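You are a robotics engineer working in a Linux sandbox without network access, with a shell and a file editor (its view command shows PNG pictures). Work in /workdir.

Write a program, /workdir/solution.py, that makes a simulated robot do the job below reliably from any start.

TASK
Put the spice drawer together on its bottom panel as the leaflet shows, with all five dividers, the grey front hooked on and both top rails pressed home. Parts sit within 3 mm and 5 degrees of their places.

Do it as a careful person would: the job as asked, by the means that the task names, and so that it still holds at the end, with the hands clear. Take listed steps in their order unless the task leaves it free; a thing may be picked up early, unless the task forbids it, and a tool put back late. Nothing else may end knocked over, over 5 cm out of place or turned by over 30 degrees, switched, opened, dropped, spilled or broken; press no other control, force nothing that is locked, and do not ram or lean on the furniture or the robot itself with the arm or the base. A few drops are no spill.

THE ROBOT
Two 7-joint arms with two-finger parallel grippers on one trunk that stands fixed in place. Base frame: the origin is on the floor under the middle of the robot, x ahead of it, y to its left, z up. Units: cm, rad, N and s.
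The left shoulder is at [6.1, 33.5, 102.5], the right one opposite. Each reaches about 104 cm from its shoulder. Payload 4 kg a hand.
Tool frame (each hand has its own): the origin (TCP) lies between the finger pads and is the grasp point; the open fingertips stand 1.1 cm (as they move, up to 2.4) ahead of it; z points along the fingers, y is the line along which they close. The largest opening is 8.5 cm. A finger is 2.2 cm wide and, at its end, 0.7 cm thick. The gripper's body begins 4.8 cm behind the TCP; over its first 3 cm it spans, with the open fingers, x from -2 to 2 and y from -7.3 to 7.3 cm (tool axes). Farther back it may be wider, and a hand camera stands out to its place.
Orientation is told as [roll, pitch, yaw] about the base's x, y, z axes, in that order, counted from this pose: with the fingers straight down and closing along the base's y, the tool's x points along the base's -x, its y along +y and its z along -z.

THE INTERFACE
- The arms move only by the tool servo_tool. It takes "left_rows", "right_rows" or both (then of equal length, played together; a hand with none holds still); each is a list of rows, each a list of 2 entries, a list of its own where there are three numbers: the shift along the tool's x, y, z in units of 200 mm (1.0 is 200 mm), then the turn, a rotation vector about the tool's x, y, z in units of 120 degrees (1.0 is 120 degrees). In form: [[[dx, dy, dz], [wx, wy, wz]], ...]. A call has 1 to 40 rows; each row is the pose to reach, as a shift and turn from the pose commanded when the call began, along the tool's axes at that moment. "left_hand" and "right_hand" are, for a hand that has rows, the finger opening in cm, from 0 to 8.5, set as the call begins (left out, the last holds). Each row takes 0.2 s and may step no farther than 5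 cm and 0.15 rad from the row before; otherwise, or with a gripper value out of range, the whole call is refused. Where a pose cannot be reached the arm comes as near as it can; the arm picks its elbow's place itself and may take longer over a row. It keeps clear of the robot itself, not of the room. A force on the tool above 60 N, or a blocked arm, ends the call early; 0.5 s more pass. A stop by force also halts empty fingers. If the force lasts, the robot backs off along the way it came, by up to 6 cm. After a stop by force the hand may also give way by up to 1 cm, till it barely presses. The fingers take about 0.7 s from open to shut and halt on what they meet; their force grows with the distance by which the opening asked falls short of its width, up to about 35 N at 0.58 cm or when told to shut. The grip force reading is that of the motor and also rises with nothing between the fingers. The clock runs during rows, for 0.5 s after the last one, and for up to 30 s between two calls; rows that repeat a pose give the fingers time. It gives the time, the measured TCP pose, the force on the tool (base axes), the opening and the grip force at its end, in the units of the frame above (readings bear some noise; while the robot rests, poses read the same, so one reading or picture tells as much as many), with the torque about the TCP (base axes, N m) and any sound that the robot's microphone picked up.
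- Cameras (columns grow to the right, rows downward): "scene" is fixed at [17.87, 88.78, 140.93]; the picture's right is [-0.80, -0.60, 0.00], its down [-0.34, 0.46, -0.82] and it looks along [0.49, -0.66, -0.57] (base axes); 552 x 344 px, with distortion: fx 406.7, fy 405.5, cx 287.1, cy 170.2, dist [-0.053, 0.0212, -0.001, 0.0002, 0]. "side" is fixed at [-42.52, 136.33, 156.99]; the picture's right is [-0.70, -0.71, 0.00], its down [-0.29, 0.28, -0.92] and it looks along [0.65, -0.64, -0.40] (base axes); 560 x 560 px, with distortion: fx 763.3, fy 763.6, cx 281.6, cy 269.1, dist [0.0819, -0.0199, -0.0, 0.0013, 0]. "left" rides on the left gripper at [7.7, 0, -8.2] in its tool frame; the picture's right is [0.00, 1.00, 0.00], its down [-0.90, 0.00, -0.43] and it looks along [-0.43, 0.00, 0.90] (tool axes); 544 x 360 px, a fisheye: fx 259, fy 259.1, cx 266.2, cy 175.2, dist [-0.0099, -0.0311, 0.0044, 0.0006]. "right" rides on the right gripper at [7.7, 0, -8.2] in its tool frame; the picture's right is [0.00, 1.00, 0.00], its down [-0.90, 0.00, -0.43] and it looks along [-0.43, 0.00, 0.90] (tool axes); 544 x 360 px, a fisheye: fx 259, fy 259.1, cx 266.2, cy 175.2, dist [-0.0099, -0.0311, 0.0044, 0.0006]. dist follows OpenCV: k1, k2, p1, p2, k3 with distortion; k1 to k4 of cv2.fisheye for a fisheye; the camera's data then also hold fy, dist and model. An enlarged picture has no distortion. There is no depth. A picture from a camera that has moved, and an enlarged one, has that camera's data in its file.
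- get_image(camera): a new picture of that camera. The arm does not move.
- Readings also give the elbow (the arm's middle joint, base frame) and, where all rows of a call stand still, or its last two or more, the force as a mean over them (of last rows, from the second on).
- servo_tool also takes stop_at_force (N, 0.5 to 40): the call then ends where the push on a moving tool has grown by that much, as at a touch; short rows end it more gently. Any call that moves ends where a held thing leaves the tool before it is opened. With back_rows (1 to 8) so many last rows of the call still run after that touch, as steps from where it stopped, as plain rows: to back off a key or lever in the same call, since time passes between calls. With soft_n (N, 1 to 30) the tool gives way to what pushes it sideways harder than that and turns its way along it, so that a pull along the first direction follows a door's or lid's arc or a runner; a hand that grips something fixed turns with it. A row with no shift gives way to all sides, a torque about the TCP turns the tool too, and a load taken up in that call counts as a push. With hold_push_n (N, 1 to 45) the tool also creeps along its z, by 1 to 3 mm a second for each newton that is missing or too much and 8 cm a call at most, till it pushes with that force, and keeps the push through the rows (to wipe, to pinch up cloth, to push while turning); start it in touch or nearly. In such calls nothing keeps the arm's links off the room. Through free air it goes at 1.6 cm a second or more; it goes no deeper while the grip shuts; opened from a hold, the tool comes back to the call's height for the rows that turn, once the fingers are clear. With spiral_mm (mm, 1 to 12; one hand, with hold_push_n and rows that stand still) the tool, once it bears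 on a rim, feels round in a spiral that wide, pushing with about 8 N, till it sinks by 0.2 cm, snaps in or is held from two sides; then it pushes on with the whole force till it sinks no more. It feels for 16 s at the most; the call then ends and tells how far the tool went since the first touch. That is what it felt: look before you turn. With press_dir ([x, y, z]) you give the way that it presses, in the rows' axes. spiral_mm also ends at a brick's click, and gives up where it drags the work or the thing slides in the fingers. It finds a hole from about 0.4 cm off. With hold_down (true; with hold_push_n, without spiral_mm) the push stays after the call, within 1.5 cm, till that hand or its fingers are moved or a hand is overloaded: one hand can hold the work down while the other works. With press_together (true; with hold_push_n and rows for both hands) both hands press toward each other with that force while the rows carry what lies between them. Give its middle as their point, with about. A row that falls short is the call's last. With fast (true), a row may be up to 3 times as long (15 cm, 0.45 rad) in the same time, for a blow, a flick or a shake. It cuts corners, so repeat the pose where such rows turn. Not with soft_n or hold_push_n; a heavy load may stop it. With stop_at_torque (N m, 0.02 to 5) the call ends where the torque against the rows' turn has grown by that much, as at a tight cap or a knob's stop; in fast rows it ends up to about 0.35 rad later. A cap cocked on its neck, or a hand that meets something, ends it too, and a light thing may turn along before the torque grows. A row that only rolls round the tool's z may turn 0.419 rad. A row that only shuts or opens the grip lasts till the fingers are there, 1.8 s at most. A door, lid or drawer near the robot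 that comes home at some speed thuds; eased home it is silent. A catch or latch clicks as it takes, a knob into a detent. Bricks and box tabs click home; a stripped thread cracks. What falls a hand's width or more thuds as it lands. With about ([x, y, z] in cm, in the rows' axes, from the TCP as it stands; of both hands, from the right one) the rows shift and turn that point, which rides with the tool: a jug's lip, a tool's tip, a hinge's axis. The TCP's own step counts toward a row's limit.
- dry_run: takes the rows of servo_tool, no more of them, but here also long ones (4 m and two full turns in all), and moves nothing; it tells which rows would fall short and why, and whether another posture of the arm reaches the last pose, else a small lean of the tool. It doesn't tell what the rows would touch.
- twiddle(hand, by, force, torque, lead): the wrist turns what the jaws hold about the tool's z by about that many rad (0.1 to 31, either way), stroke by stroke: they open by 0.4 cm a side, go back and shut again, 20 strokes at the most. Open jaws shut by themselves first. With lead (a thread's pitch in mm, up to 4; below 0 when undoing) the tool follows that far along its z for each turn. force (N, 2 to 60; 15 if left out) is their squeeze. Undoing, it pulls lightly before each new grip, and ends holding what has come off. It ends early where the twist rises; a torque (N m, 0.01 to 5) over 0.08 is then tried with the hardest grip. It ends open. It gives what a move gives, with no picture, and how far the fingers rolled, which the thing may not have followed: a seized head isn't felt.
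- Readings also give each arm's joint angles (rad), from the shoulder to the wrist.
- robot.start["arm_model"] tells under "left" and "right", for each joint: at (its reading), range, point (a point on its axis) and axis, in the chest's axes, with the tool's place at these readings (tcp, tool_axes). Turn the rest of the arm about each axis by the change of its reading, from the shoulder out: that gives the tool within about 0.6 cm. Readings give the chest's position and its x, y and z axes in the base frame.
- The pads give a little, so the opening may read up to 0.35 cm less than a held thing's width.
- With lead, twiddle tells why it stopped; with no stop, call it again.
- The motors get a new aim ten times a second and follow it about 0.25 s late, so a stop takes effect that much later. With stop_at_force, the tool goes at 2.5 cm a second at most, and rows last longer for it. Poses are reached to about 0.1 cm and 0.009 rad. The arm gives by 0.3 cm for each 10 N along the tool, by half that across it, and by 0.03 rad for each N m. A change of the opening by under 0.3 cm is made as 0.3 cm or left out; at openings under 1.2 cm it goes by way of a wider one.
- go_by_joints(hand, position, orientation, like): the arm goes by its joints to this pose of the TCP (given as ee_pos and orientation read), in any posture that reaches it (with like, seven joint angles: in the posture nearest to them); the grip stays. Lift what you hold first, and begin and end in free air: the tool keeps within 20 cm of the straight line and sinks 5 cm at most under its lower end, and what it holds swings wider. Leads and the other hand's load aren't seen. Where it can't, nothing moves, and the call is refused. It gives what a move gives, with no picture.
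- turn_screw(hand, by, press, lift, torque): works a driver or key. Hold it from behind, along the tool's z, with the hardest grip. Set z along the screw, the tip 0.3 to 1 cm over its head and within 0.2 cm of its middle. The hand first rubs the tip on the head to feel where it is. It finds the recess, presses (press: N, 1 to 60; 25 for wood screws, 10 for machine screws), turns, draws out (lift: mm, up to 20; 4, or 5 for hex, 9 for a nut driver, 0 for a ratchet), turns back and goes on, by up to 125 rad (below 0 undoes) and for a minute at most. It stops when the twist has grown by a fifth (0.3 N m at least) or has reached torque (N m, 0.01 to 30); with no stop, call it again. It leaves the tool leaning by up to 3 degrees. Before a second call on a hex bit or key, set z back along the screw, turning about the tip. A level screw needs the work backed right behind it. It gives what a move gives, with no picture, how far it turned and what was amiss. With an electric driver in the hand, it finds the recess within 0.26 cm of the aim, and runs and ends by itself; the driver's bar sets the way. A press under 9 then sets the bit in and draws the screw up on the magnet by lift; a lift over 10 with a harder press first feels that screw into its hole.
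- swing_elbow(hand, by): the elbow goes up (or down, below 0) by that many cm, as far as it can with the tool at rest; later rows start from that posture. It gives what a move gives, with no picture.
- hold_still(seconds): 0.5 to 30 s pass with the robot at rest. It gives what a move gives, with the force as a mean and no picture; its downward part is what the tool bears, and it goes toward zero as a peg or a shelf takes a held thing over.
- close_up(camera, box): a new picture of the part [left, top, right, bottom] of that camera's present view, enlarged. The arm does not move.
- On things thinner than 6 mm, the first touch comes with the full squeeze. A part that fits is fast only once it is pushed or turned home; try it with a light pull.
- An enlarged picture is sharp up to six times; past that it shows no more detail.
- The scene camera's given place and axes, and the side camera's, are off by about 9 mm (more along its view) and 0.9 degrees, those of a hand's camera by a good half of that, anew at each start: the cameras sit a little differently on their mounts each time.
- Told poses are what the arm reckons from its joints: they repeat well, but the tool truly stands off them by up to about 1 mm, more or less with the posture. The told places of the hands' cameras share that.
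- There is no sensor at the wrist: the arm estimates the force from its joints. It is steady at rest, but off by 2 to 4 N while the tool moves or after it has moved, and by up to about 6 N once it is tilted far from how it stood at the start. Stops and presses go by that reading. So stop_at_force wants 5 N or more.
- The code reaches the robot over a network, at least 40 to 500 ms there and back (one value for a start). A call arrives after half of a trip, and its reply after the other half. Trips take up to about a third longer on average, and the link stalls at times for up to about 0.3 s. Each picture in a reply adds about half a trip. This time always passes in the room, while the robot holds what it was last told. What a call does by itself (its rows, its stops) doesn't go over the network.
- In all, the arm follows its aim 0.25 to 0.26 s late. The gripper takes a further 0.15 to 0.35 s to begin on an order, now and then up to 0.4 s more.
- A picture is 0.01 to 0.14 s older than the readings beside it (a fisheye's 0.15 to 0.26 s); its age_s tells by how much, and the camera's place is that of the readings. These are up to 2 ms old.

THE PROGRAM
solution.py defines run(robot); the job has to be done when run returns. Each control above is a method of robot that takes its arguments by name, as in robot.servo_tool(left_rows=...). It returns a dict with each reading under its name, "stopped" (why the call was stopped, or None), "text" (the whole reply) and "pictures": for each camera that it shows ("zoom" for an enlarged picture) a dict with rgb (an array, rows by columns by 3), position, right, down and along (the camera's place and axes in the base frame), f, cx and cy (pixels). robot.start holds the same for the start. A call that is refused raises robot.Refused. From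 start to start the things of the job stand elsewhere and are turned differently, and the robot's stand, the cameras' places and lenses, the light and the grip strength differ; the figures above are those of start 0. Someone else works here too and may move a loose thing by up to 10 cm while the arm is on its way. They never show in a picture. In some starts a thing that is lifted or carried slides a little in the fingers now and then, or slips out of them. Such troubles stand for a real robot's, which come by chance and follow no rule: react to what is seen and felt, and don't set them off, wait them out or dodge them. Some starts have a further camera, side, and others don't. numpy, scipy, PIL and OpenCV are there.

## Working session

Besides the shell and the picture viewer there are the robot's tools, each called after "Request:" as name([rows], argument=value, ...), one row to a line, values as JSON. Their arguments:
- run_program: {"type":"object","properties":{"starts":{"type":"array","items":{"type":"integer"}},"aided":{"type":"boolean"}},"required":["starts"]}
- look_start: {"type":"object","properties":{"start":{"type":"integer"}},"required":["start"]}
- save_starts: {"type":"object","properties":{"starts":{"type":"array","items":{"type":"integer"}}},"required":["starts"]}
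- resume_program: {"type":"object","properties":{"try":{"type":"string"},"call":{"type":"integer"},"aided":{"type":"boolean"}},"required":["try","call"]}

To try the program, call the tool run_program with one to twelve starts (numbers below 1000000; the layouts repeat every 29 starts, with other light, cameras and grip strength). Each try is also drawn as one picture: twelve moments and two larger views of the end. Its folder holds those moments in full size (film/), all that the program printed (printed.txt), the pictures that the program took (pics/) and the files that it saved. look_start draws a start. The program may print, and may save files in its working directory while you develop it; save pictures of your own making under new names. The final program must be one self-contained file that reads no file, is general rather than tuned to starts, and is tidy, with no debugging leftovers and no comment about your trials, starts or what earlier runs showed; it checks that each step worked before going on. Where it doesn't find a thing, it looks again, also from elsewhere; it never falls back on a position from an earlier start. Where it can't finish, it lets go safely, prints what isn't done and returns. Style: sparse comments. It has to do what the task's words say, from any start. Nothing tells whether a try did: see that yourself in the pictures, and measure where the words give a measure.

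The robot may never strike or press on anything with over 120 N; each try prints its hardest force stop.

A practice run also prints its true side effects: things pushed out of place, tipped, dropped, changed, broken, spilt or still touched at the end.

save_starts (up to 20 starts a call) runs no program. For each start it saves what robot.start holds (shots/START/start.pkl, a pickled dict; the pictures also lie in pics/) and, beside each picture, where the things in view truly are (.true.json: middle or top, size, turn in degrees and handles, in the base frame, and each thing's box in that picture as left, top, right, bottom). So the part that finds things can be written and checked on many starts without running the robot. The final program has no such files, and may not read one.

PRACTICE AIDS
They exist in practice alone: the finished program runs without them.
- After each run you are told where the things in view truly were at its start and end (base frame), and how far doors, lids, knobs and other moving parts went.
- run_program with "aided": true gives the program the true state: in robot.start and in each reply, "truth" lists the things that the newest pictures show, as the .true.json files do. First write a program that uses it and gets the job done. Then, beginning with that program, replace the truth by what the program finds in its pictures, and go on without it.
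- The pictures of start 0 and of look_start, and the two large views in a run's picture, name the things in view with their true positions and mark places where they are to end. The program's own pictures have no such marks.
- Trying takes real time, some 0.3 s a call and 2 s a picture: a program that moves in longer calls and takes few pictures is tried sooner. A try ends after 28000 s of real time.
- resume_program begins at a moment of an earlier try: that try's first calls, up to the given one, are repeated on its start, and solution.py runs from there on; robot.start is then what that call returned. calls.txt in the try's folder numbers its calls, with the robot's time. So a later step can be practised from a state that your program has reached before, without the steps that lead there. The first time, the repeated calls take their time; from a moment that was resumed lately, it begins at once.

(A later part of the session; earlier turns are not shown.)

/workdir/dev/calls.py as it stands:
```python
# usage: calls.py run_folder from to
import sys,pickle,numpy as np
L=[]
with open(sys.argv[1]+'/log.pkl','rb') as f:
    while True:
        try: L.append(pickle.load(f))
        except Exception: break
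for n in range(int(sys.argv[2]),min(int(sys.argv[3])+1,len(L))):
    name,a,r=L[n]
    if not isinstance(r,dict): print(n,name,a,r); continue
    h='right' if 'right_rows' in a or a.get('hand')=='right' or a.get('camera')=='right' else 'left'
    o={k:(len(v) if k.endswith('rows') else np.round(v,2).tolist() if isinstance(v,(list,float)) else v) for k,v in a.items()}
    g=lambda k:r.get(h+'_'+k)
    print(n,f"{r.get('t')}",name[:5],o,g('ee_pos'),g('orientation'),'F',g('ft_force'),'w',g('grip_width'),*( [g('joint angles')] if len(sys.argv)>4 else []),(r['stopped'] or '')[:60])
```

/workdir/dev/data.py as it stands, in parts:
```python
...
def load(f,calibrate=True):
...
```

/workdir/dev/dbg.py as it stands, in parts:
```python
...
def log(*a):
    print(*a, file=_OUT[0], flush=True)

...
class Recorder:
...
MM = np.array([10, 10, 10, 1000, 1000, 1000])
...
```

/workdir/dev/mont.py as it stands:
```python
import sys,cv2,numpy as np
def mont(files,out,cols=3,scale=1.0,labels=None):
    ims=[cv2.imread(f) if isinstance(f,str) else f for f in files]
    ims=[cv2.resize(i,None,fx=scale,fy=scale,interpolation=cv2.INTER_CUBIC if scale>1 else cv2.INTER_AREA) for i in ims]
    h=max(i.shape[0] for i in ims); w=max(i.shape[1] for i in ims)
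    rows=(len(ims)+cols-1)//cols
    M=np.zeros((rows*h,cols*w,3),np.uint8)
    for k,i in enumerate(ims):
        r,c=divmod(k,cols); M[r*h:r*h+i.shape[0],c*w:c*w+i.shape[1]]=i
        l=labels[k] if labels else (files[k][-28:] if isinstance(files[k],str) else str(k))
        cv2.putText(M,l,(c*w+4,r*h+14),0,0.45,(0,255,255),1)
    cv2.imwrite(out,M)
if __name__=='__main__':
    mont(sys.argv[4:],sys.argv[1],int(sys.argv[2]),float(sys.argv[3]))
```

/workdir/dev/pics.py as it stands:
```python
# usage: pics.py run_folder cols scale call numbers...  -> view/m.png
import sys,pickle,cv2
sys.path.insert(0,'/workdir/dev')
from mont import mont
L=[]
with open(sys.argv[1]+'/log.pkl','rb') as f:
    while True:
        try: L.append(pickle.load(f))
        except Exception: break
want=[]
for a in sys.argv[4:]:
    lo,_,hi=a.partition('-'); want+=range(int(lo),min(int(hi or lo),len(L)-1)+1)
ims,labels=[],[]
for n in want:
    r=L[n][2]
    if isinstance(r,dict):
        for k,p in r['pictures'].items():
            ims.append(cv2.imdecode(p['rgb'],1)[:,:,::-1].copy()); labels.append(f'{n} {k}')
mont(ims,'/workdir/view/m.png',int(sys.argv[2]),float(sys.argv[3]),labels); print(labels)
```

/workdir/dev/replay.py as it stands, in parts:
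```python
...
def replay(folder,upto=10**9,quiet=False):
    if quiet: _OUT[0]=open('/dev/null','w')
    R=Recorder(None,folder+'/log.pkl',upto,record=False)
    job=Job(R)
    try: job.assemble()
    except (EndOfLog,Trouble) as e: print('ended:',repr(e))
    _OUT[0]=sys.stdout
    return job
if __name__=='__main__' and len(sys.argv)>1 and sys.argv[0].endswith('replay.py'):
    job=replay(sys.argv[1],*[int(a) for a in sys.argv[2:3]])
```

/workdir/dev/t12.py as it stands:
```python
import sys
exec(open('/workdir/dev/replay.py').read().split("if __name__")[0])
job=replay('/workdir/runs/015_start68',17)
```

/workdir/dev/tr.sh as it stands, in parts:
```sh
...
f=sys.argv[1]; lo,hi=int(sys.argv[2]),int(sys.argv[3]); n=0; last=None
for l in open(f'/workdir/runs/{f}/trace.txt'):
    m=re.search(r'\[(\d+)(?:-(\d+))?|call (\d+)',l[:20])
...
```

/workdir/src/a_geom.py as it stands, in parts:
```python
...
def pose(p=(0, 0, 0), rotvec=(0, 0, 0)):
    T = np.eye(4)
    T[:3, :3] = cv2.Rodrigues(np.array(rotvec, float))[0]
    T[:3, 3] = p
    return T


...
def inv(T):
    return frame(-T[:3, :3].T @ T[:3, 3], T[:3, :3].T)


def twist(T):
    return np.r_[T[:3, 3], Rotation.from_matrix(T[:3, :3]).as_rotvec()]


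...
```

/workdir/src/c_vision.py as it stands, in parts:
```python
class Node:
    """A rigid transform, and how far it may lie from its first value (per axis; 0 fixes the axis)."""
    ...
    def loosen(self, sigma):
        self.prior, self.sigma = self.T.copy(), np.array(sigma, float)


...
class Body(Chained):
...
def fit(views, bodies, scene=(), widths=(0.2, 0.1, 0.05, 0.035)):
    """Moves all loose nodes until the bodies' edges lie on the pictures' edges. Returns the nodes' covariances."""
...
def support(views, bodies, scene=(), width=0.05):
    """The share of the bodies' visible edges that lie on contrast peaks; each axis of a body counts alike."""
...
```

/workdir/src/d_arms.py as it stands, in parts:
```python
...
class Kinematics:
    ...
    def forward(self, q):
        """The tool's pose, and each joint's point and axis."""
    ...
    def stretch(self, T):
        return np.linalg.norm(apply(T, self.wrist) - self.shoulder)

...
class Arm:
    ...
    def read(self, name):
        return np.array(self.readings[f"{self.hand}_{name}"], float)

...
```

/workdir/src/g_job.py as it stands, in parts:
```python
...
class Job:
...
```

```bash
cd /workdir; python3 dev/pics.py runs/016_start111 2 1.4 115 118 120 121; python3 dev/calls.py runs/016_start111 114 119; python3 dev/calls.py runs/016_start101 138 142; cat runs/016_start102/calls.txt | sed -n 97,101p | cut -c1-250
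```

```text
['115 left', '118 left', '120 left', '121 zoom']
114 191.9 servo {'left_rows': 5, 'left_hand': 0.0} [75.95, 33.88, 80.32] [0.002, 0.698, 3.103] F [-0.3, -1.8, 2.4] w 1.2 
115 None get_i {'camera': 'left'} None None F None w None 
116 193.6 servo {'left_rows': 4} [75.98, 33.75, 82.83] [0.0, 0.698, 3.103] F [-1.0, 0.9, 0.1] w 1.2 
117 198.5 servo {'left_rows': 20} [79.99, 18.99, 88.23] [0.009, 0.695, 1.838] F [-0.6, 0.6, -0.3] w 1.2 
118 None get_i {'camera': 'left'} None None F None w None 
119 200.1 servo {'left_rows': 2} [79.94, 18.98, 86.56] [0.005, 0.695, 1.834] F [-1.7, 0.1, 0.5] w 1.2 
138 238.6 servo {'left_rows': 5, 'left_hand': 0.0} [58.1, 41.06, 80.32] [-0.001, 0.545, 2.965] F [0.0, 0.4, 1.8] w 1.22 
139 None get_i {'camera': 'left'} None None F None w None 
140 240.5 servo {'left_rows': 4} [58.12, 41.07, 82.92] [-0.001, 0.545, 2.964] F [0.4, 1.5, -2.1] w 1.22 
141 245.9 servo {'left_rows': 20} [53.68, 15.01, 88.4] [0.005, 0.543, 1.588] F [-0.2, -0.4, -0.8] w 1.22 
142 None get_i {'camera': 'left'} None None F None w None 
97 198.2 s servo_tool
98 198.6 s get_image
99 200.8 s servo_tool
100 205.2 s servo_tool
```

View /workdir/view/m.png

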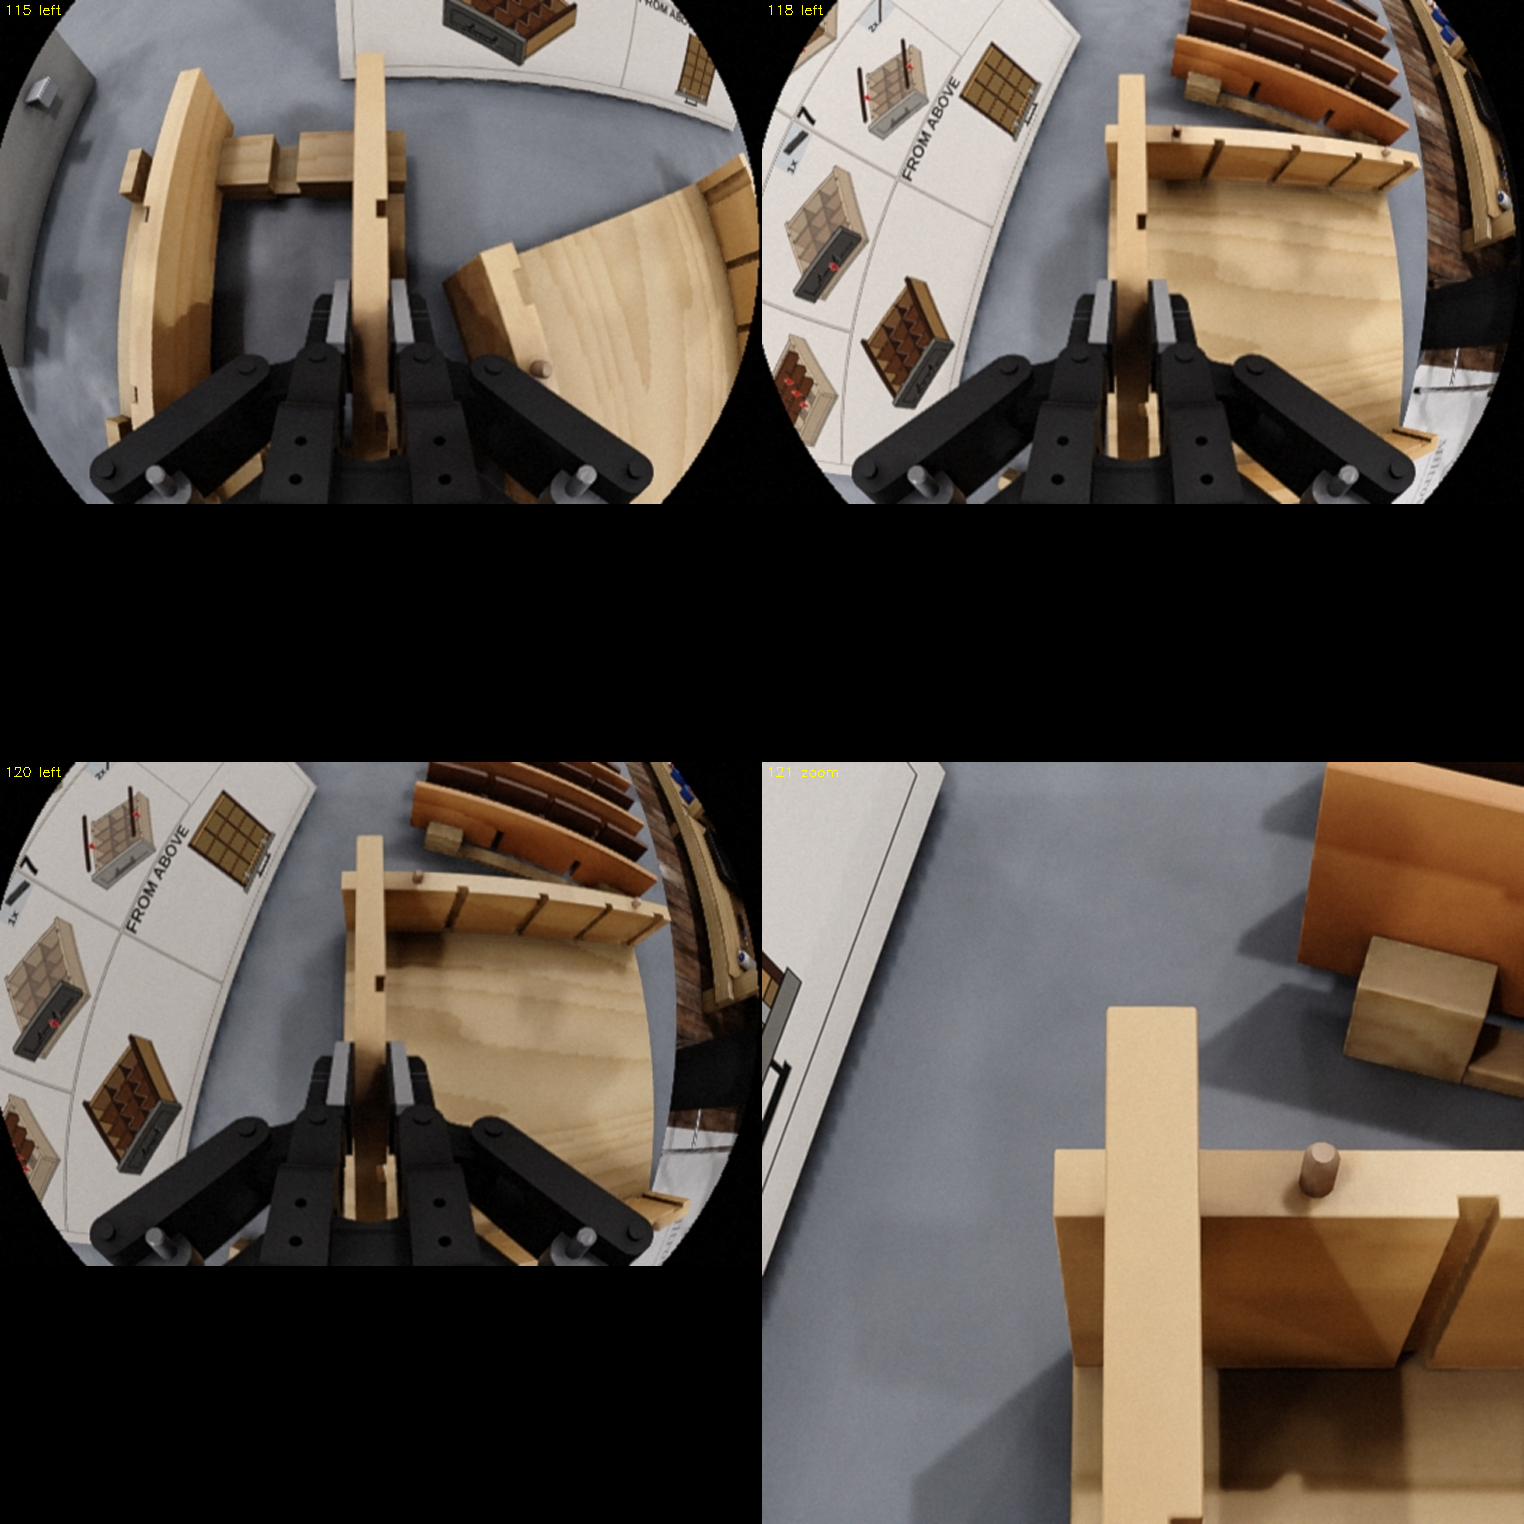

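```bash
cd /workdir; cat > dev/t13.py <<'E'
# offline: hold re-fit at every sight of logged runs
import sys,glob
exec(open('/workdir/dev/replay.py').read().split("if __name__")[0])
def slide(job,views,part):
    hold=part.chain[1]; was=hold.T
    s0=support(views,[part],job.scene)
    trial=Node(was); probe=Body(part.shape,[part.chain[0],trial],part.kind)
    t=time.time()
    best=(-1,None)
    for drop in (0,0.5,1.0,1.5):
        trial.T=was@pose((0,0,-drop)); trial.loosen((0.3,0.02,0.5,0.001,0.04,0.002))
        fit(views,[probe],job.scene,widths=(0.2,0.1,0.05,0.035))
        s=support(views,[probe],job.scene)
        if s>best[0]+0.02: best=(s,trial.T)
    return s0,best[0],twist(inv(was)@best[1])*MM,time.time()-t
_loc=Job.locate
def locate(self,views,wide=True):
    for arm in self.arms:
        if arm.load:
            s0,s1,d,t=slide(self,views,arm.load)
            print(f"  {arm.robot.n} {arm.load.kind} {len(views)} {s0:.2f} {s1:.2f} {d[[0,2,4]].round(1)} {t:.1f}s",flush=True)
    return _loc(self,views,wide)
Job.locate=locate
for r in sys.argv[1:]:
    print(r); replay('/workdir/runs/'+r,quiet=True)
E
(python3 dev/t13.py 016_start101 016_start106 016_start107 016_start111 016_start103 > view/a.txt &  python3 dev/t13.py 016_start104 016_start109 > view/b.txt; wait); cat view/a.txt view/b.txt | paste - - | cut -c1-150
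```

```text
016_start101	  35 side 1 0.97 0.98 [ 0.1 -0.1 -1.5] 0.1s
  38 side 2 0.97 0.97 [-0.1 -0.1  1.7] 0.1s	  52 side 1 0.95 0.95 [ 0.2 -0.  -2.9] 0.1s
  71 side 1 1.00 1.00 [-0.2 -0.4  1.9] 0.1s	  74 side 2 1.00 1.00 [-0.1 -0.5  2.4] 0.1s
  87 side 1 1.00 1.00 [-0.2 -0.1  2.3] 0.1s	  104 end 1 0.97 0.97 [-0.2 -0.   2.6] 0.1s
  107 end 2 0.86 0.91 [-0.3  0.1  3.8] 0.1s	  124 end 1 0.95 0.95 [-0.1 -0.6  1.9] 0.1s
  142 end 1 0.72 0.97 [ 0.2 -4.2 -4.2] 0.1s	  145 end 2 0.64 0.96 [ 0.2 -3.7  0.5] 0.1s
  148 end 1 0.67 0.98 [ 0.2 -3.6 -4.9] 0.1s	ended: Trouble('the end sticks above its seat')
016_start106	  38 side 1 0.96 0.98 [0.1 0.1 2.4] 0.1s
  41 side 2 1.00 0.99 [ 0.1 -0.   0.8] 0.1s	  48 side 1 1.00 1.00 [ 0.   0.1 -0.7] 0.1s
  65 side 1 1.00 1.00 [-0.  -0.1  0.2] 0.1s	  68 side 2 1.00 0.99 [-0.1 -0.3 -0.8] 0.1s
  78 side 1 0.99 1.00 [-0.   0.1  0.2] 0.1s	  97 end 1 0.99 0.99 [-0.1  0.   3.3] 0.1s
  100 end 2 0.99 0.97 [-0.1 -0.3  2.1] 0.2s	  105 end 1 0.98 0.99 [-0.1 -0.   3.2] 0.1s
  122 end 1 0.69 0.98 [ 0.2 -3.  -4.8] 0.1s	  125 end 2 0.65 0.98 [ 0.1 -2.7  0.1] 0.2s
  134 end 1 0.73 0.96 [ 0.2 -2.6 -2.7] 0.1s	ended: Trouble('the end sticks above its seat')
016_start107	  28 side 1 0.91 0.99 [  0.8  -1.2 -20.1] 0.1s
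  31 side 2 0.98 0.99 [  0.6  -1.3 -14.8] 0.1s	  38 side 1 0.99 1.00 [  0.4  -1.1 -13.4] 0.1s
  55 side 1 0.98 0.99 [-0.  -0.4 -1.5] 0.1s	  58 side 2 0.98 0.98 [ 0.2 -0.2 -4. ] 0.1s
  63 side 1 0.98 0.99 [-0.3 -0.2  2.5] 0.1s	  82 end 1 0.98 0.99 [ 0.  -0.4  2.4] 0.1s
  85 end 2 0.95 0.94 [-0.4 -0.1  5.9] 0.1s	  98 end 1 1.00 1.00 [ 0.1 -0.5  2.7] 0.1s
  115 end 1 0.71 0.98 [ 0.1 -3.2 -5.5] 0.1s	  118 end 2 0.68 0.98 [-0.  -3.1 -0.1] 0.1s
  129 end 1 0.75 0.95 [ 0.1 -3.4 -6.5] 0.1s	ended: Trouble('the end sticks above its seat')
016_start111	  54 side 1 1.00 1.00 [-0.1  0.1 -0. ] 0.1s
  57 side 2 0.99 1.00 [-0.1 -0.4 -1.2] 0.1s	  74 side 1 1.00 1.00 [ 0.2 -0.  -2.6] 0.1s
  92 side 1 0.98 0.99 [-0.3 -0.5  3.4] 0.1s	  95 side 2 0.98 0.99 [-0.  -0.5  2.7] 0.1s
  98 side 1 0.98 0.99 [-0.3 -0.2  0.1] 0.1s	  118 end 1 0.44 0.92 [  0.3 -14.3  -7.1] 0.1s
  121 end 2 0.46 0.98 [  0.  -14.8  -0.3] 0.1s	  133 end 1 0.49 0.97 [  0.3 -14.7  -7.9] 0.1s
ended: Trouble('the end sticks above its seat')	016_start103
  57 side 1 0.99 0.99 [-0.1 -0.   4. ] 0.1s	  60 side 2 1.00 1.00 [ 0.  -0.4  1.7] 0.1s
  67 side 1 0.99 1.00 [-0.2  0.   3.6] 0.1s	  84 side 1 0.95 0.94 [-0.3  0.4  0.8] 0.1s
  87 side 2 0.99 1.00 [-0.1 -0.2  0.3] 0.1s	  92 side 1 0.99 0.99 [-0.1  0.5  0.4] 0.1s
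  115 end 1 0.98 0.98 [-0.   0.1 -0.3] 0.1s	  118 end 2 0.91 0.98 [-0.5  0.4  7.7] 0.1s
  130 end 1 0.98 0.99 [ 0.   0.2 -2.5] 0.1s	  149 end 1 0.98 0.97 [-0.1  0.6  1.9] 0.1s
  153 end 2 0.99 0.99 [-0.3  0.4  5.8] 0.1s	  161 end 1 0.99 0.98 [-0.   0.5 -0.3] 0.1s
  179 dark 1 0.96 0.97 [-0.1  0.2  1.2] 0.1s	  182 dark 2 0.97 0.97 [ 0.2 -0.8 -4.8] 0.1s
  186 dark 1 0.95 0.95 [ 0.2  0.1 -0.6] 0.1s	  206 dark 1 0.95 0.96 [-0.2  0.5  3.3] 0.1s
  210 dark 2 0.98 0.97 [ 0.2 -0.7 -4.3] 0.1s	  225 dark 1 0.94 0.94 [-0.   0.2  2.1] 0.1s
  244 light 1 1.00 0.99 [ 0.4 -0.5 -1.9] 0.1s	  247 light 2 1.00 1.00 [ 1.3 -1.  16.5] 0.1s
  264 light 1 1.00 1.00 [ 0.1 -0.1 -5.5] 0.1s	  281 light 1 1.00 1.00 [ 0.2 -0.6 -4.3] 0.1s
  284 light 2 1.00 1.00 [ 1.6 -1.1 18.3] 0.1s	  296 light 1 1.00 1.00 [ 0.1 -0.4 -7.8] 0.1s
  313 light 1 0.99 0.99 [-0.3  0.2 -3.3] 0.1s	  316 light 2 1.00 1.00 [ 0.9 -0.5 15.6] 0.1s
  320 light 1 1.00 1.00 [-0.1 -0.1 -9.3] 0.1s	  340 front 1 0.89 0.91 [-0.2  0.3  1.9] 0.1s
  345 front 2 0.93 0.92 [-0.  -0.3 -0.6] 0.1s	  350 front 1 0.92 0.91 [-0.5 -0.1  2.2] 0.1s
  371 rail 1 0.99 0.99 [0.8 0.6 2. ] 0.1s	  374 rail 2 1.00 1.00 [ 0.3  0.  -0.6] 0.1s
  386 rail 1 0.99 1.00 [ 0.9 -0.  10.3] 0.1s	  410 rail 1 0.99 0.99 [-0.1  0.6  7.2] 0.1s
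  413 rail 2 0.98 0.98 [-1.2  1.8  6.9] 0.1s	  425 rail 1 1.00 0.99 [-0.5  1.2  1.9] 0.1s
016_start104	  28 side 1 0.92 0.92 [-0.1 -0.1  2.3] 0.1s
  31 side 2 0.97 0.98 [ 0.1 -0.3  4.6] 0.1s	  38 side 1 0.97 0.97 [-0.1  0.2  0.9] 0.1s
  57 side 1 0.99 1.00 [ 0.2 -0.3 -1.1] 0.1s	  60 side 2 0.99 0.99 [ 0.  -0.5 -0.4] 0.1s
  79 side 1 0.99 0.99 [0.1 0.  0.4] 0.1s	  97 end 1 0.99 0.99 [-0.2 -0.4  5.5] 0.1s
  102 end 2 0.99 0.98 [-0.1 -0.7  3.5] 0.1s	  115 end 1 0.96 0.95 [-0.3 -0.4  6.1] 0.1s
  133 end 1 0.98 0.98 [-0.   0.1 -3.7] 0.1s	  136 end 2 0.95 0.99 [-0.3 -0.1  4.4] 0.1s
  140 end 1 0.99 0.99 [ 0.2  0.1 -4.4] 0.1s	  159 dark 1 0.91 0.94 [ 0.1  0.3 -0.8] 0.1s
  162 dark 2 0.94 0.97 [ 0.1  0.  -1. ] 0.1s	  169 dark 1 0.92 0.95 [-0.4  0.6  8.1] 0.1s
  186 dark 1 0.96 0.95 [ 0.   0.3 -0. ] 0.1s	  189 dark 2 0.97 0.97 [ 0.1 -0.1  0. ] 0.1s
  192 dark 1 0.95 0.95 [-0.4  0.5 10.7] 0.1s	  209 light 1 0.94 1.00 [-1.5 -1.2  9.6] 0.1s
  212 light 2 0.90 0.98 [-1.  -1.5 -9.8] 0.1s	  219 light 1 0.99 1.00 [-0.4 -0.6  8.6] 0.1s
  239 light 1 1.00 1.00 [-0.3 -0.1 -3.5] 0.1s	  242 light 2 1.00 1.00 [ -0.9  -0.5 -13.2] 0.1s
  246 light 1 0.99 1.00 [-0.2 -0.3  5.8] 0.1s	  265 light 1 0.98 1.00 [-0.4 -0.5 -0.9] 0.1s
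  268 light 2 1.00 0.98 [ -1.1  -0.8 -14.4] 0.1s	  275 light 1 1.00 1.00 [-0.3 -0.5  7.8] 0.1s
  293 front 1 0.90 0.87 [-0.3  0.   2.4] 0.1s	  297 front 2 0.93 0.93 [-0.3  0.   0.5] 0.1s
  305 front 1 0.92 0.91 [-0.1  0.3  0.5] 0.1s	  331 rail 1 0.89 0.98 [  1.2  -1.2 -15.6] 0.1s
  334 rail 2 0.99 1.00 [ -0.6  -0.6 -11.3] 0.1s	  337 rail 1 1.00 0.99 [ -0.2  -1.  -12.3] 0.1s
  361 rail 1 1.00 1.00 [ 0.3 -0.1  5.4] 0.1s	  364 rail 2 0.99 0.99 [ 0.2 -0.6  3.3] 0.1s
  374 rail 1 0.99 0.99 [ 0.2 -0.9 13.5] 0.1s	016_start109
  30 side 1 0.98 0.99 [ 0.1  0.1 -2.7] 0.1s	  33 side 2 0.99 0.97 [-0.1 -0.3 -2.6] 0.1s
  44 side 1 0.96 0.99 [-0.8  1.4  6.6] 0.1s	  63 side 1 0.99 0.99 [ 0.  -0.1  2.1] 0.1s
  66 side 2 0.99 0.98 [ 0.1 -0.3  0. ] 0.1s	  76 side 1 0.99 1.00 [-0.2 -0.   3.6] 0.1s
  95 end 1 0.93 0.94 [-0.1  0.2  3.2] 0.1s	  98 end 2 0.98 0.97 [-0.1 -0.4  1.2] 0.1s
  101 end 1 0.98 0.98 [-0.3 -0.2  5.3] 0.1s	  120 end 1 0.96 0.96 [ 0.1 -0.1 -3.1] 0.1s
  123 end 2 0.98 0.97 [-0.  -0.2 -1.3] 0.1s	  131 end 1 0.95 0.96 [ 0.1  0.  -2.4] 0.1s
  151 dark 1 0.98 1.00 [-0.   0.3  5.8] 0.1s	  154 dark 2 1.00 1.00 [0.2 0.1 1. ] 0.1s
  160 dark 1 1.00 1.00 [-0.1  0.1  1.8] 0.1s	  180 dark 1 0.98 0.98 [ 0.2  0.3 -4.3] 0.1s
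  183 dark 2 0.99 0.99 [ 0.1 -0.  -0.1] 0.1s	  185 dark 1 0.97 0.97 [-0.4  0.6  9. ] 0.1s
  203 light 1 1.00 1.00 [0.4 0.  0.2] 0.1s	  206 light 2 0.94 1.00 [ 0.5 -0.4  0.9] 0.1s
  216 light 1 0.99 1.00 [0.2 0.5 1.1] 0.1s	  245 light 1 1.00 1.00 [-0.1 -0.2  1.9] 0.1s
  249 light 2 1.00 1.00 [-0.3 -0.6 -2.3] 0.1s	  254 light 1 0.99 1.00 [-0.2 -0.   2.4] 0.1s
  273 light 1 0.99 1.00 [-0.  -0.4  3.7] 0.1s	  276 light 2 1.00 1.00 [-0.1 -0.6  3.3] 0.1s
  281 light 1 1.00 1.00 [-0.1 -0.2  3.3] 0.1s	  300 front 1 0.90 0.92 [-0.1 -0.1  4.5] 0.1s
  304 front 2 0.94 0.95 [ 0.4 -1.  -3.5] 0.1s	  313 front 1 0.91 0.92 [-0.1  0.2  1.6] 0.1s
  345 rail 1 0.96 0.96 [  0.1  -1.7 -15. ] 0.1s	  348 rail 2 0.96 0.97 [ -0.8  -1.3 -17.9] 0.1s
  351 rail 1 0.93 0.97 [  0.8  -2.9 -21.5] 0.1s	  378 rail 1 0.98 0.99 [0.4 0.2 2.5] 0.1s
  381 rail 2 0.98 0.99 [ 0.5  0.4 -0.9] 0.1s	  384 rail 1 1.00 0.99 [0.4 0.3 3.3] 0.1s
```

```bash
cd /workdir; python3 dev/calls.py runs/016_start108 12 19 j | cut -c1-260; for s in 100 102 105 110 111; do echo $s; grep -E "find_drawer|make_room" runs/016_start$s/trace.txt | cut -c1-130; done; python3 - <<'E'
import sys
exec(open('/workdir/dev/replay.py').read().split("if __name__")[0])
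R=Recorder(None,'/workdir/runs/016_start108/log.pkl',0,record=False)
job=Job(R); k=job.arms[0].kin
print(k.points,k.wrist,k.shoulder)
for q3 in (2.0,2.2,2.3,2.4,2.53):
    print(q3,k.stretch(k.forward(np.array([0,0.5,0,q3,0,0.5,0]))[0]))
E
```

```text
12 36.5 servo {'left_rows': 3} [55.28, 19.21, 89.2] [-0.004, 0.6, 1.578] F [0.5, -0.5, 1.3] w 8.53 [-0.119, 0.661, -0.066, 1.642, -0.684, 0.995, 2.058] 
13 None get_i {'camera': 'left'} None None F None w None None 
14 37.9 servo {'left_rows': 3, 'left_hand': 8.5} [55.29, 19.19, 94.3] [-0.005, 0.597, 1.569] F [1.6, 0.2, 0.4] w 8.53 [-0.113, 0.588, -0.059, 1.58, -0.641, 1.105, 1.969] 
15 43.0 go_by {'hand': 'left', 'position': [45.97, 17.77, 94.24], 'orientation': [0.0, 0.8, 2.78]} [45.94, 17.77, 94.24] [-0.004, 0.803, 2.777] F [-0.1, 1.6, 1.9] w 8.53 [-0.34, 0.255, -0.824, 2.508, -0.536, -0.412, 0.564] 
16 44.3 servo {'left_rows': 3} [46.02, 17.76, 92.28] [-0.003, 0.796, 2.773] F [-0.3, 0.8, 1.1] w 8.53 [-0.496, 0.48, -1.124, 2.529, -0.789, -0.653, 0.859] 
17 45.5 servo {'left_rows': 3} [45.99, 17.82, 97.27] [-0.005, 0.798, 2.775] F [0.5, 1.1, 0.1] w 8.53 [-0.707, 0.204, -1.192, 2.442, -0.857, -0.286, 0.897] 
18 50.5 go_by {'hand': 'left', 'position': [40.0, 45.0, 111.24], 'orientation': [0.0, 0.3, 3.14], 'like': [-0.46, -0.09, -0.0, 1.77, -0.14, 1.19, 0.49]} [39.99, 45.01, 111.28] [-0.002, 0.304, -3.142] F [0.2, 0.5, 0.5] w 8.53 [-0.541, -0.087, -0.077, 1.772, -0.
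19 51.7 servo {'left_rows': 3} [39.96, 44.98, 106.18] [0.002, 0.293, -3.142] F [-0.5, 0.4, 2.5] w 8.53 [-0.534, -0.056, -0.075, 1.906, -0.157, 1.033, 0.522] 
100
  [0-5] find_drawer() -> None panel@[72.08 19.92 74.98]/90.0 true panel[72.0, 19.4, 75.2]/0/t0/z[74.0, 76.4]
[19 t=46] make_room() ...
  [24-26] find_drawer() -> None panel@[66.96 19.34 74.15]/90.3 true panel[66.9, 19.3, 75.2]/0/t0/z[74.0, 76.4]
  [19-31] make_room() RAISED Trouble: the left arm did not arrive (stopped in row 1 (left hand): the held thing left the tool; the
102
  [0-5] find_drawer() -> None panel@[67.55 13.28 73.74]/2.4 true panel[67.8, 13.3, 75.2]/-87/t0/z[74.0, 76.4]
[22 t=58] make_room() ...
  [29-31] find_drawer() -> None panel@[65.34 13.07 74.05]/2.6 true panel[65.2, 13.1, 75.2]/-87/t0/z[74.0, 76.4]
105
  [0-5] find_drawer() -> None panel@[70.29 24.7  73.76]/-174.3 true panel[70.8, 24.9, 75.2]/-85/t0/z[74.0, 76.4]
[21 t=51] make_room() ...
  [26-28] find_drawer() -> None panel@[67.57 26.5  74.08]/-174.1 true panel[67.6, 26.5, 75.2]/-85/t0/z[74.0, 76.4]
  [34-36] find_drawer() -> None panel@[65.23 24.79 74.09]/-174.3 true panel[65.2, 24.8, 75.2]/-85/t0/z[74.0, 76.4]
110
  [0-5] find_drawer() -> None panel@[69.91 33.81 73.89]/7.6 true panel[69.6, 34.0, 75.2]/-82/t0/z[74.0, 76.4]
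[19 t=46] make_room() ...
  [24-26] find_drawer() -> None panel@[64.01 32.78 74.16]/8.3 true panel[64.0, 32.8, 75.2]/-82/t0/z[74.0, 76.4]
111
  [0-5] find_drawer() -> None panel@[74.38 14.9  73.49]/12.4 true panel[74.1, 14.6, 75.2]/102/t0/z[74.0, 76.4]
[19 t=47] make_room() ...
  [25-27] find_drawer() -> None panel@[69.81 15.36 73.94]/15.1 true panel[69.8, 15.3, 75.2]/105/t0/z[74.0, 76.4]
  [33-36] find_drawer() -> None panel@[69.69 15.38 73.98]/15.1 true panel[69.7, 15.3, 75.2]/105/t0/z[74.0, 76.4]
  [42-45] find_drawer() -> None panel@[69.68 15.37 73.98]/15.1 true panel[69.7, 15.3, 75.2]/105/t0/z[74.0, 76.4]
[[  5.987  32.999  89.64 ]
 [  5.947  33.539 102.48 ]
 [ 11.897  34.608 122.64 ]
 [ 17.547  34.506 142.92 ]
 [ 34.284  22.313 140.45 ]
 [ 42.953  16.371 139.14 ]
 [ 42.943  16.351 122.39 ]] [ -0.012   0.014 -30.95 ] [  5.987  32.999 102.48 ]
2.0 40.70343112510526
2.2 34.6559076995836
2.3 31.549924474175445
2.4 28.41439501810688
2.53 24.33826363234717
```

```bash
cd /workdir; python3 dev/calls.py runs/016_start111 20 43 | grep -v get_i | cut -c1-200; python3 dev/calls.py runs/016_start105 22 34 | grep -v get_i | cut -c1-200; python3 dev/pics.py runs/016_start111 2 1.3 5 27 36 45
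```

```text
20 55.1 servo {'left_rows': 22, 'left_hand': 6.5} [73.44, 14.86, 77.81] [0.0, -0.002, -2.922] F [-1.1, 0.2, 2.4] w 6.53 
21 57.0 servo {'left_rows': 6, 'stop_at_force': 6} [73.44, 14.68, 76.93] [0.0, -0.002, -2.922] F [-1.2, 1.7, 3.4] w 6.53 stopped in row 6 (left hand): the force on the tool changed 
22 61.0 servo {'left_rows': 16, 'hold_push_n': 20} [68.77, 15.71, 77.08] [0.01, 0.016, -2.922] F [-1.1, 0.8, 24.9] w 5.92 
23 62.9 servo {'left_rows': 4} [68.58, 15.98, 77.05] [0.005, 0.016, -2.922] F [-1.7, 0.6, 5.0] w 6.12 stopped in row 4 (left hand): the held thing left the tool; 
24 64.2 servo {'left_rows': 1} [68.57, 16.0, 78.89] [0.002, -0.002, -2.922] F [-1.5, 1.6, 3.5] w 6.53 
25 65.1 servo {'left_rows': 1} [68.57, 16.02, 78.96] [0.002, -0.003, -2.922] F [-1.1, 1.2, 3.9] w 6.53 
26 67.9 servo {'left_rows': 11, 'left_hand': 8.5} [60.98, 15.63, 99.9] [0.0, 0.501, -3.14] F [-0.6, -0.5, 1.0] w 8.52 
28 71.8 servo {'left_rows': 11, 'left_hand': 6.5} [69.82, 15.38, 77.78] [-0.002, 0.001, -2.876] F [-0.6, 1.9, 0.0] w 6.53 
29 73.7 servo {'left_rows': 6, 'stop_at_force': 6} [69.89, 15.35, 76.94] [0.0, 0.001, -2.876] F [-0.9, 3.2, 1.6] w 6.53 stopped in row 6 (left hand): the force on the tool changed 
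30 76.2 servo {'left_rows': 7, 'hold_push_n': 20} [69.67, 15.48, 77.0] [0.01, 0.012, -2.88] F [3.4, 1.3, 18.4] w 6.28 
31 78.2 servo {'left_rows': 4} [69.22, 15.66, 76.93] [0.002, 0.003, -2.874] F [2.0, 2.7, 7.9] w 6.6 
32 79.0 servo {'left_rows': 1} [68.56, 15.82, 77.34] [-0.004, -0.004, -2.876] F [-1.3, 2.8, 2.5] w 6.55 
33 79.9 servo {'left_rows': 1} [69.16, 15.61, 78.95] [0.004, 0.005, -2.881] F [-1.7, 2.1, 1.7] w 6.55 
34 82.7 servo {'left_rows': 11, 'left_hand': 8.5} [60.89, 15.69, 99.94] [-0.004, 0.506, 3.138] F [-0.5, 0.8, 1.3] w 8.52 
35 83.6 servo {'left_rows': 1, 'left_hand': 8.5} [61.03, 15.64, 99.95] [0.009, 0.499, -3.14] F [0.3, -1.1, 1.8] w 8.52 
37 87.5 servo {'left_rows': 11, 'left_hand': 6.5} [69.7, 15.31, 77.9] [0.003, 0.0, -2.878] F [-1.3, 1.8, 2.4] w 6.53 
38 89.5 servo {'left_rows': 7, 'stop_at_force': 6} [69.69, 15.28, 76.94] [0.002, 0.0, -2.876] F [-1.5, 0.8, 3.2] w 6.55 stopped in row 6 (left hand): the force on the tool changed 
39 92.1 servo {'left_rows': 7, 'hold_push_n': 20} [69.59, 15.57, 76.95] [0.014, 0.012, -2.88] F [4.4, 1.1, 16.1] w 6.43 
40 94.1 servo {'left_rows': 4} [69.07, 15.58, 76.93] [0.002, 0.003, -2.878] F [1.1, 1.1, 6.1] w 6.53 
41 95.0 servo {'left_rows': 1} [68.39, 15.54, 77.55] [0.003, 0.003, -2.878] F [-0.6, 1.3, 1.1] w 6.53 
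42 95.8 servo {'left_rows': 1} [69.1, 15.6, 78.91] [0.003, -0.007, -2.876] F [0.3, 1.7, 1.6] w 6.53 
43 98.7 servo {'left_rows': 11, 'left_hand': 8.5} [61.13, 15.65, 100.03] [-0.001, 0.497, 3.141] F [0.6, 0.9, 2.7] w 8.52 
22 59.0 servo {'left_rows': 23, 'left_hand': 6.5} [70.81, 24.83, 77.99] [-0.002, 0.004, -3.04] F [1.3, 3.4, 2.0] w 6.51 
23 61.1 servo {'left_rows': 7, 'stop_at_force': 6} [70.81, 24.83, 76.96] [-0.002, 0.002, -3.042] F [1.4, 2.8, 2.9] w 6.51 stopped in row 7 (left hand): the force on the tool changed 
24 66.7 servo {'left_rows': 18, 'hold_push_n': 20} [65.08, 24.79, 76.78] [0.005, 0.011, -3.042] F [1.3, 3.2, 18.3] w 6.99 
25 68.7 servo {'left_rows': 4} [64.91, 24.87, 76.96] [-0.002, 0.011, -3.04] F [1.3, 1.3, 0.3] w 6.63 stopped in row 4 (left hand): the held thing left the tool; 
26 69.6 servo {'left_rows': 1} [64.95, 24.83, 78.97] [-0.002, -0.002, -3.04] F [1.1, 1.7, 0.6] w 6.6 
27 72.5 servo {'left_rows': 11, 'left_hand': 8.5} [56.79, 24.79, 100.18] [0.002, 0.501, -3.142] F [1.0, 2.9, 0.6] w 8.52 
29 76.3 servo {'left_rows': 11, 'left_hand': 6.5} [67.66, 26.49, 77.99] [0.002, 0.002, -3.041] F [1.6, 2.1, 1.6] w 6.51 
30 78.5 servo {'left_rows': 7, 'stop_at_force': 6} [67.57, 26.44, 76.96] [0.002, 0.002, -3.041] F [0.2, 2.4, 1.2] w 6.51 stopped in row 7 (left hand): the force on the tool changed 
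31 82.2 servo {'left_rows': 12, 'hold_push_n': 20} [65.17, 24.7, 77.01] [0.002, 0.009, -3.04] F [0.8, 1.6, 21.3] w 6.33 
32 83.4 servo {'left_rows': 4} [65.16, 24.6, 77.0] [0.005, 0.009, -3.042] F [-0.8, 2.3, 3.8] w 6.27 stopped in row 1 (left hand): the held thing left the tool; 
33 84.8 servo {'left_rows': 1} [65.19, 24.6, 78.74] [-0.002, 0.002, -3.042] F [1.1, 2.3, -2.4] w 6.57 
34 85.7 servo {'left_rows': 1} [65.18, 24.62, 79.09] [-0.002, 0.002, -3.033] F [0.4, 2.1, -2.6] w 6.57 
['5 left', '27 left', '36 left', '45 left']
```

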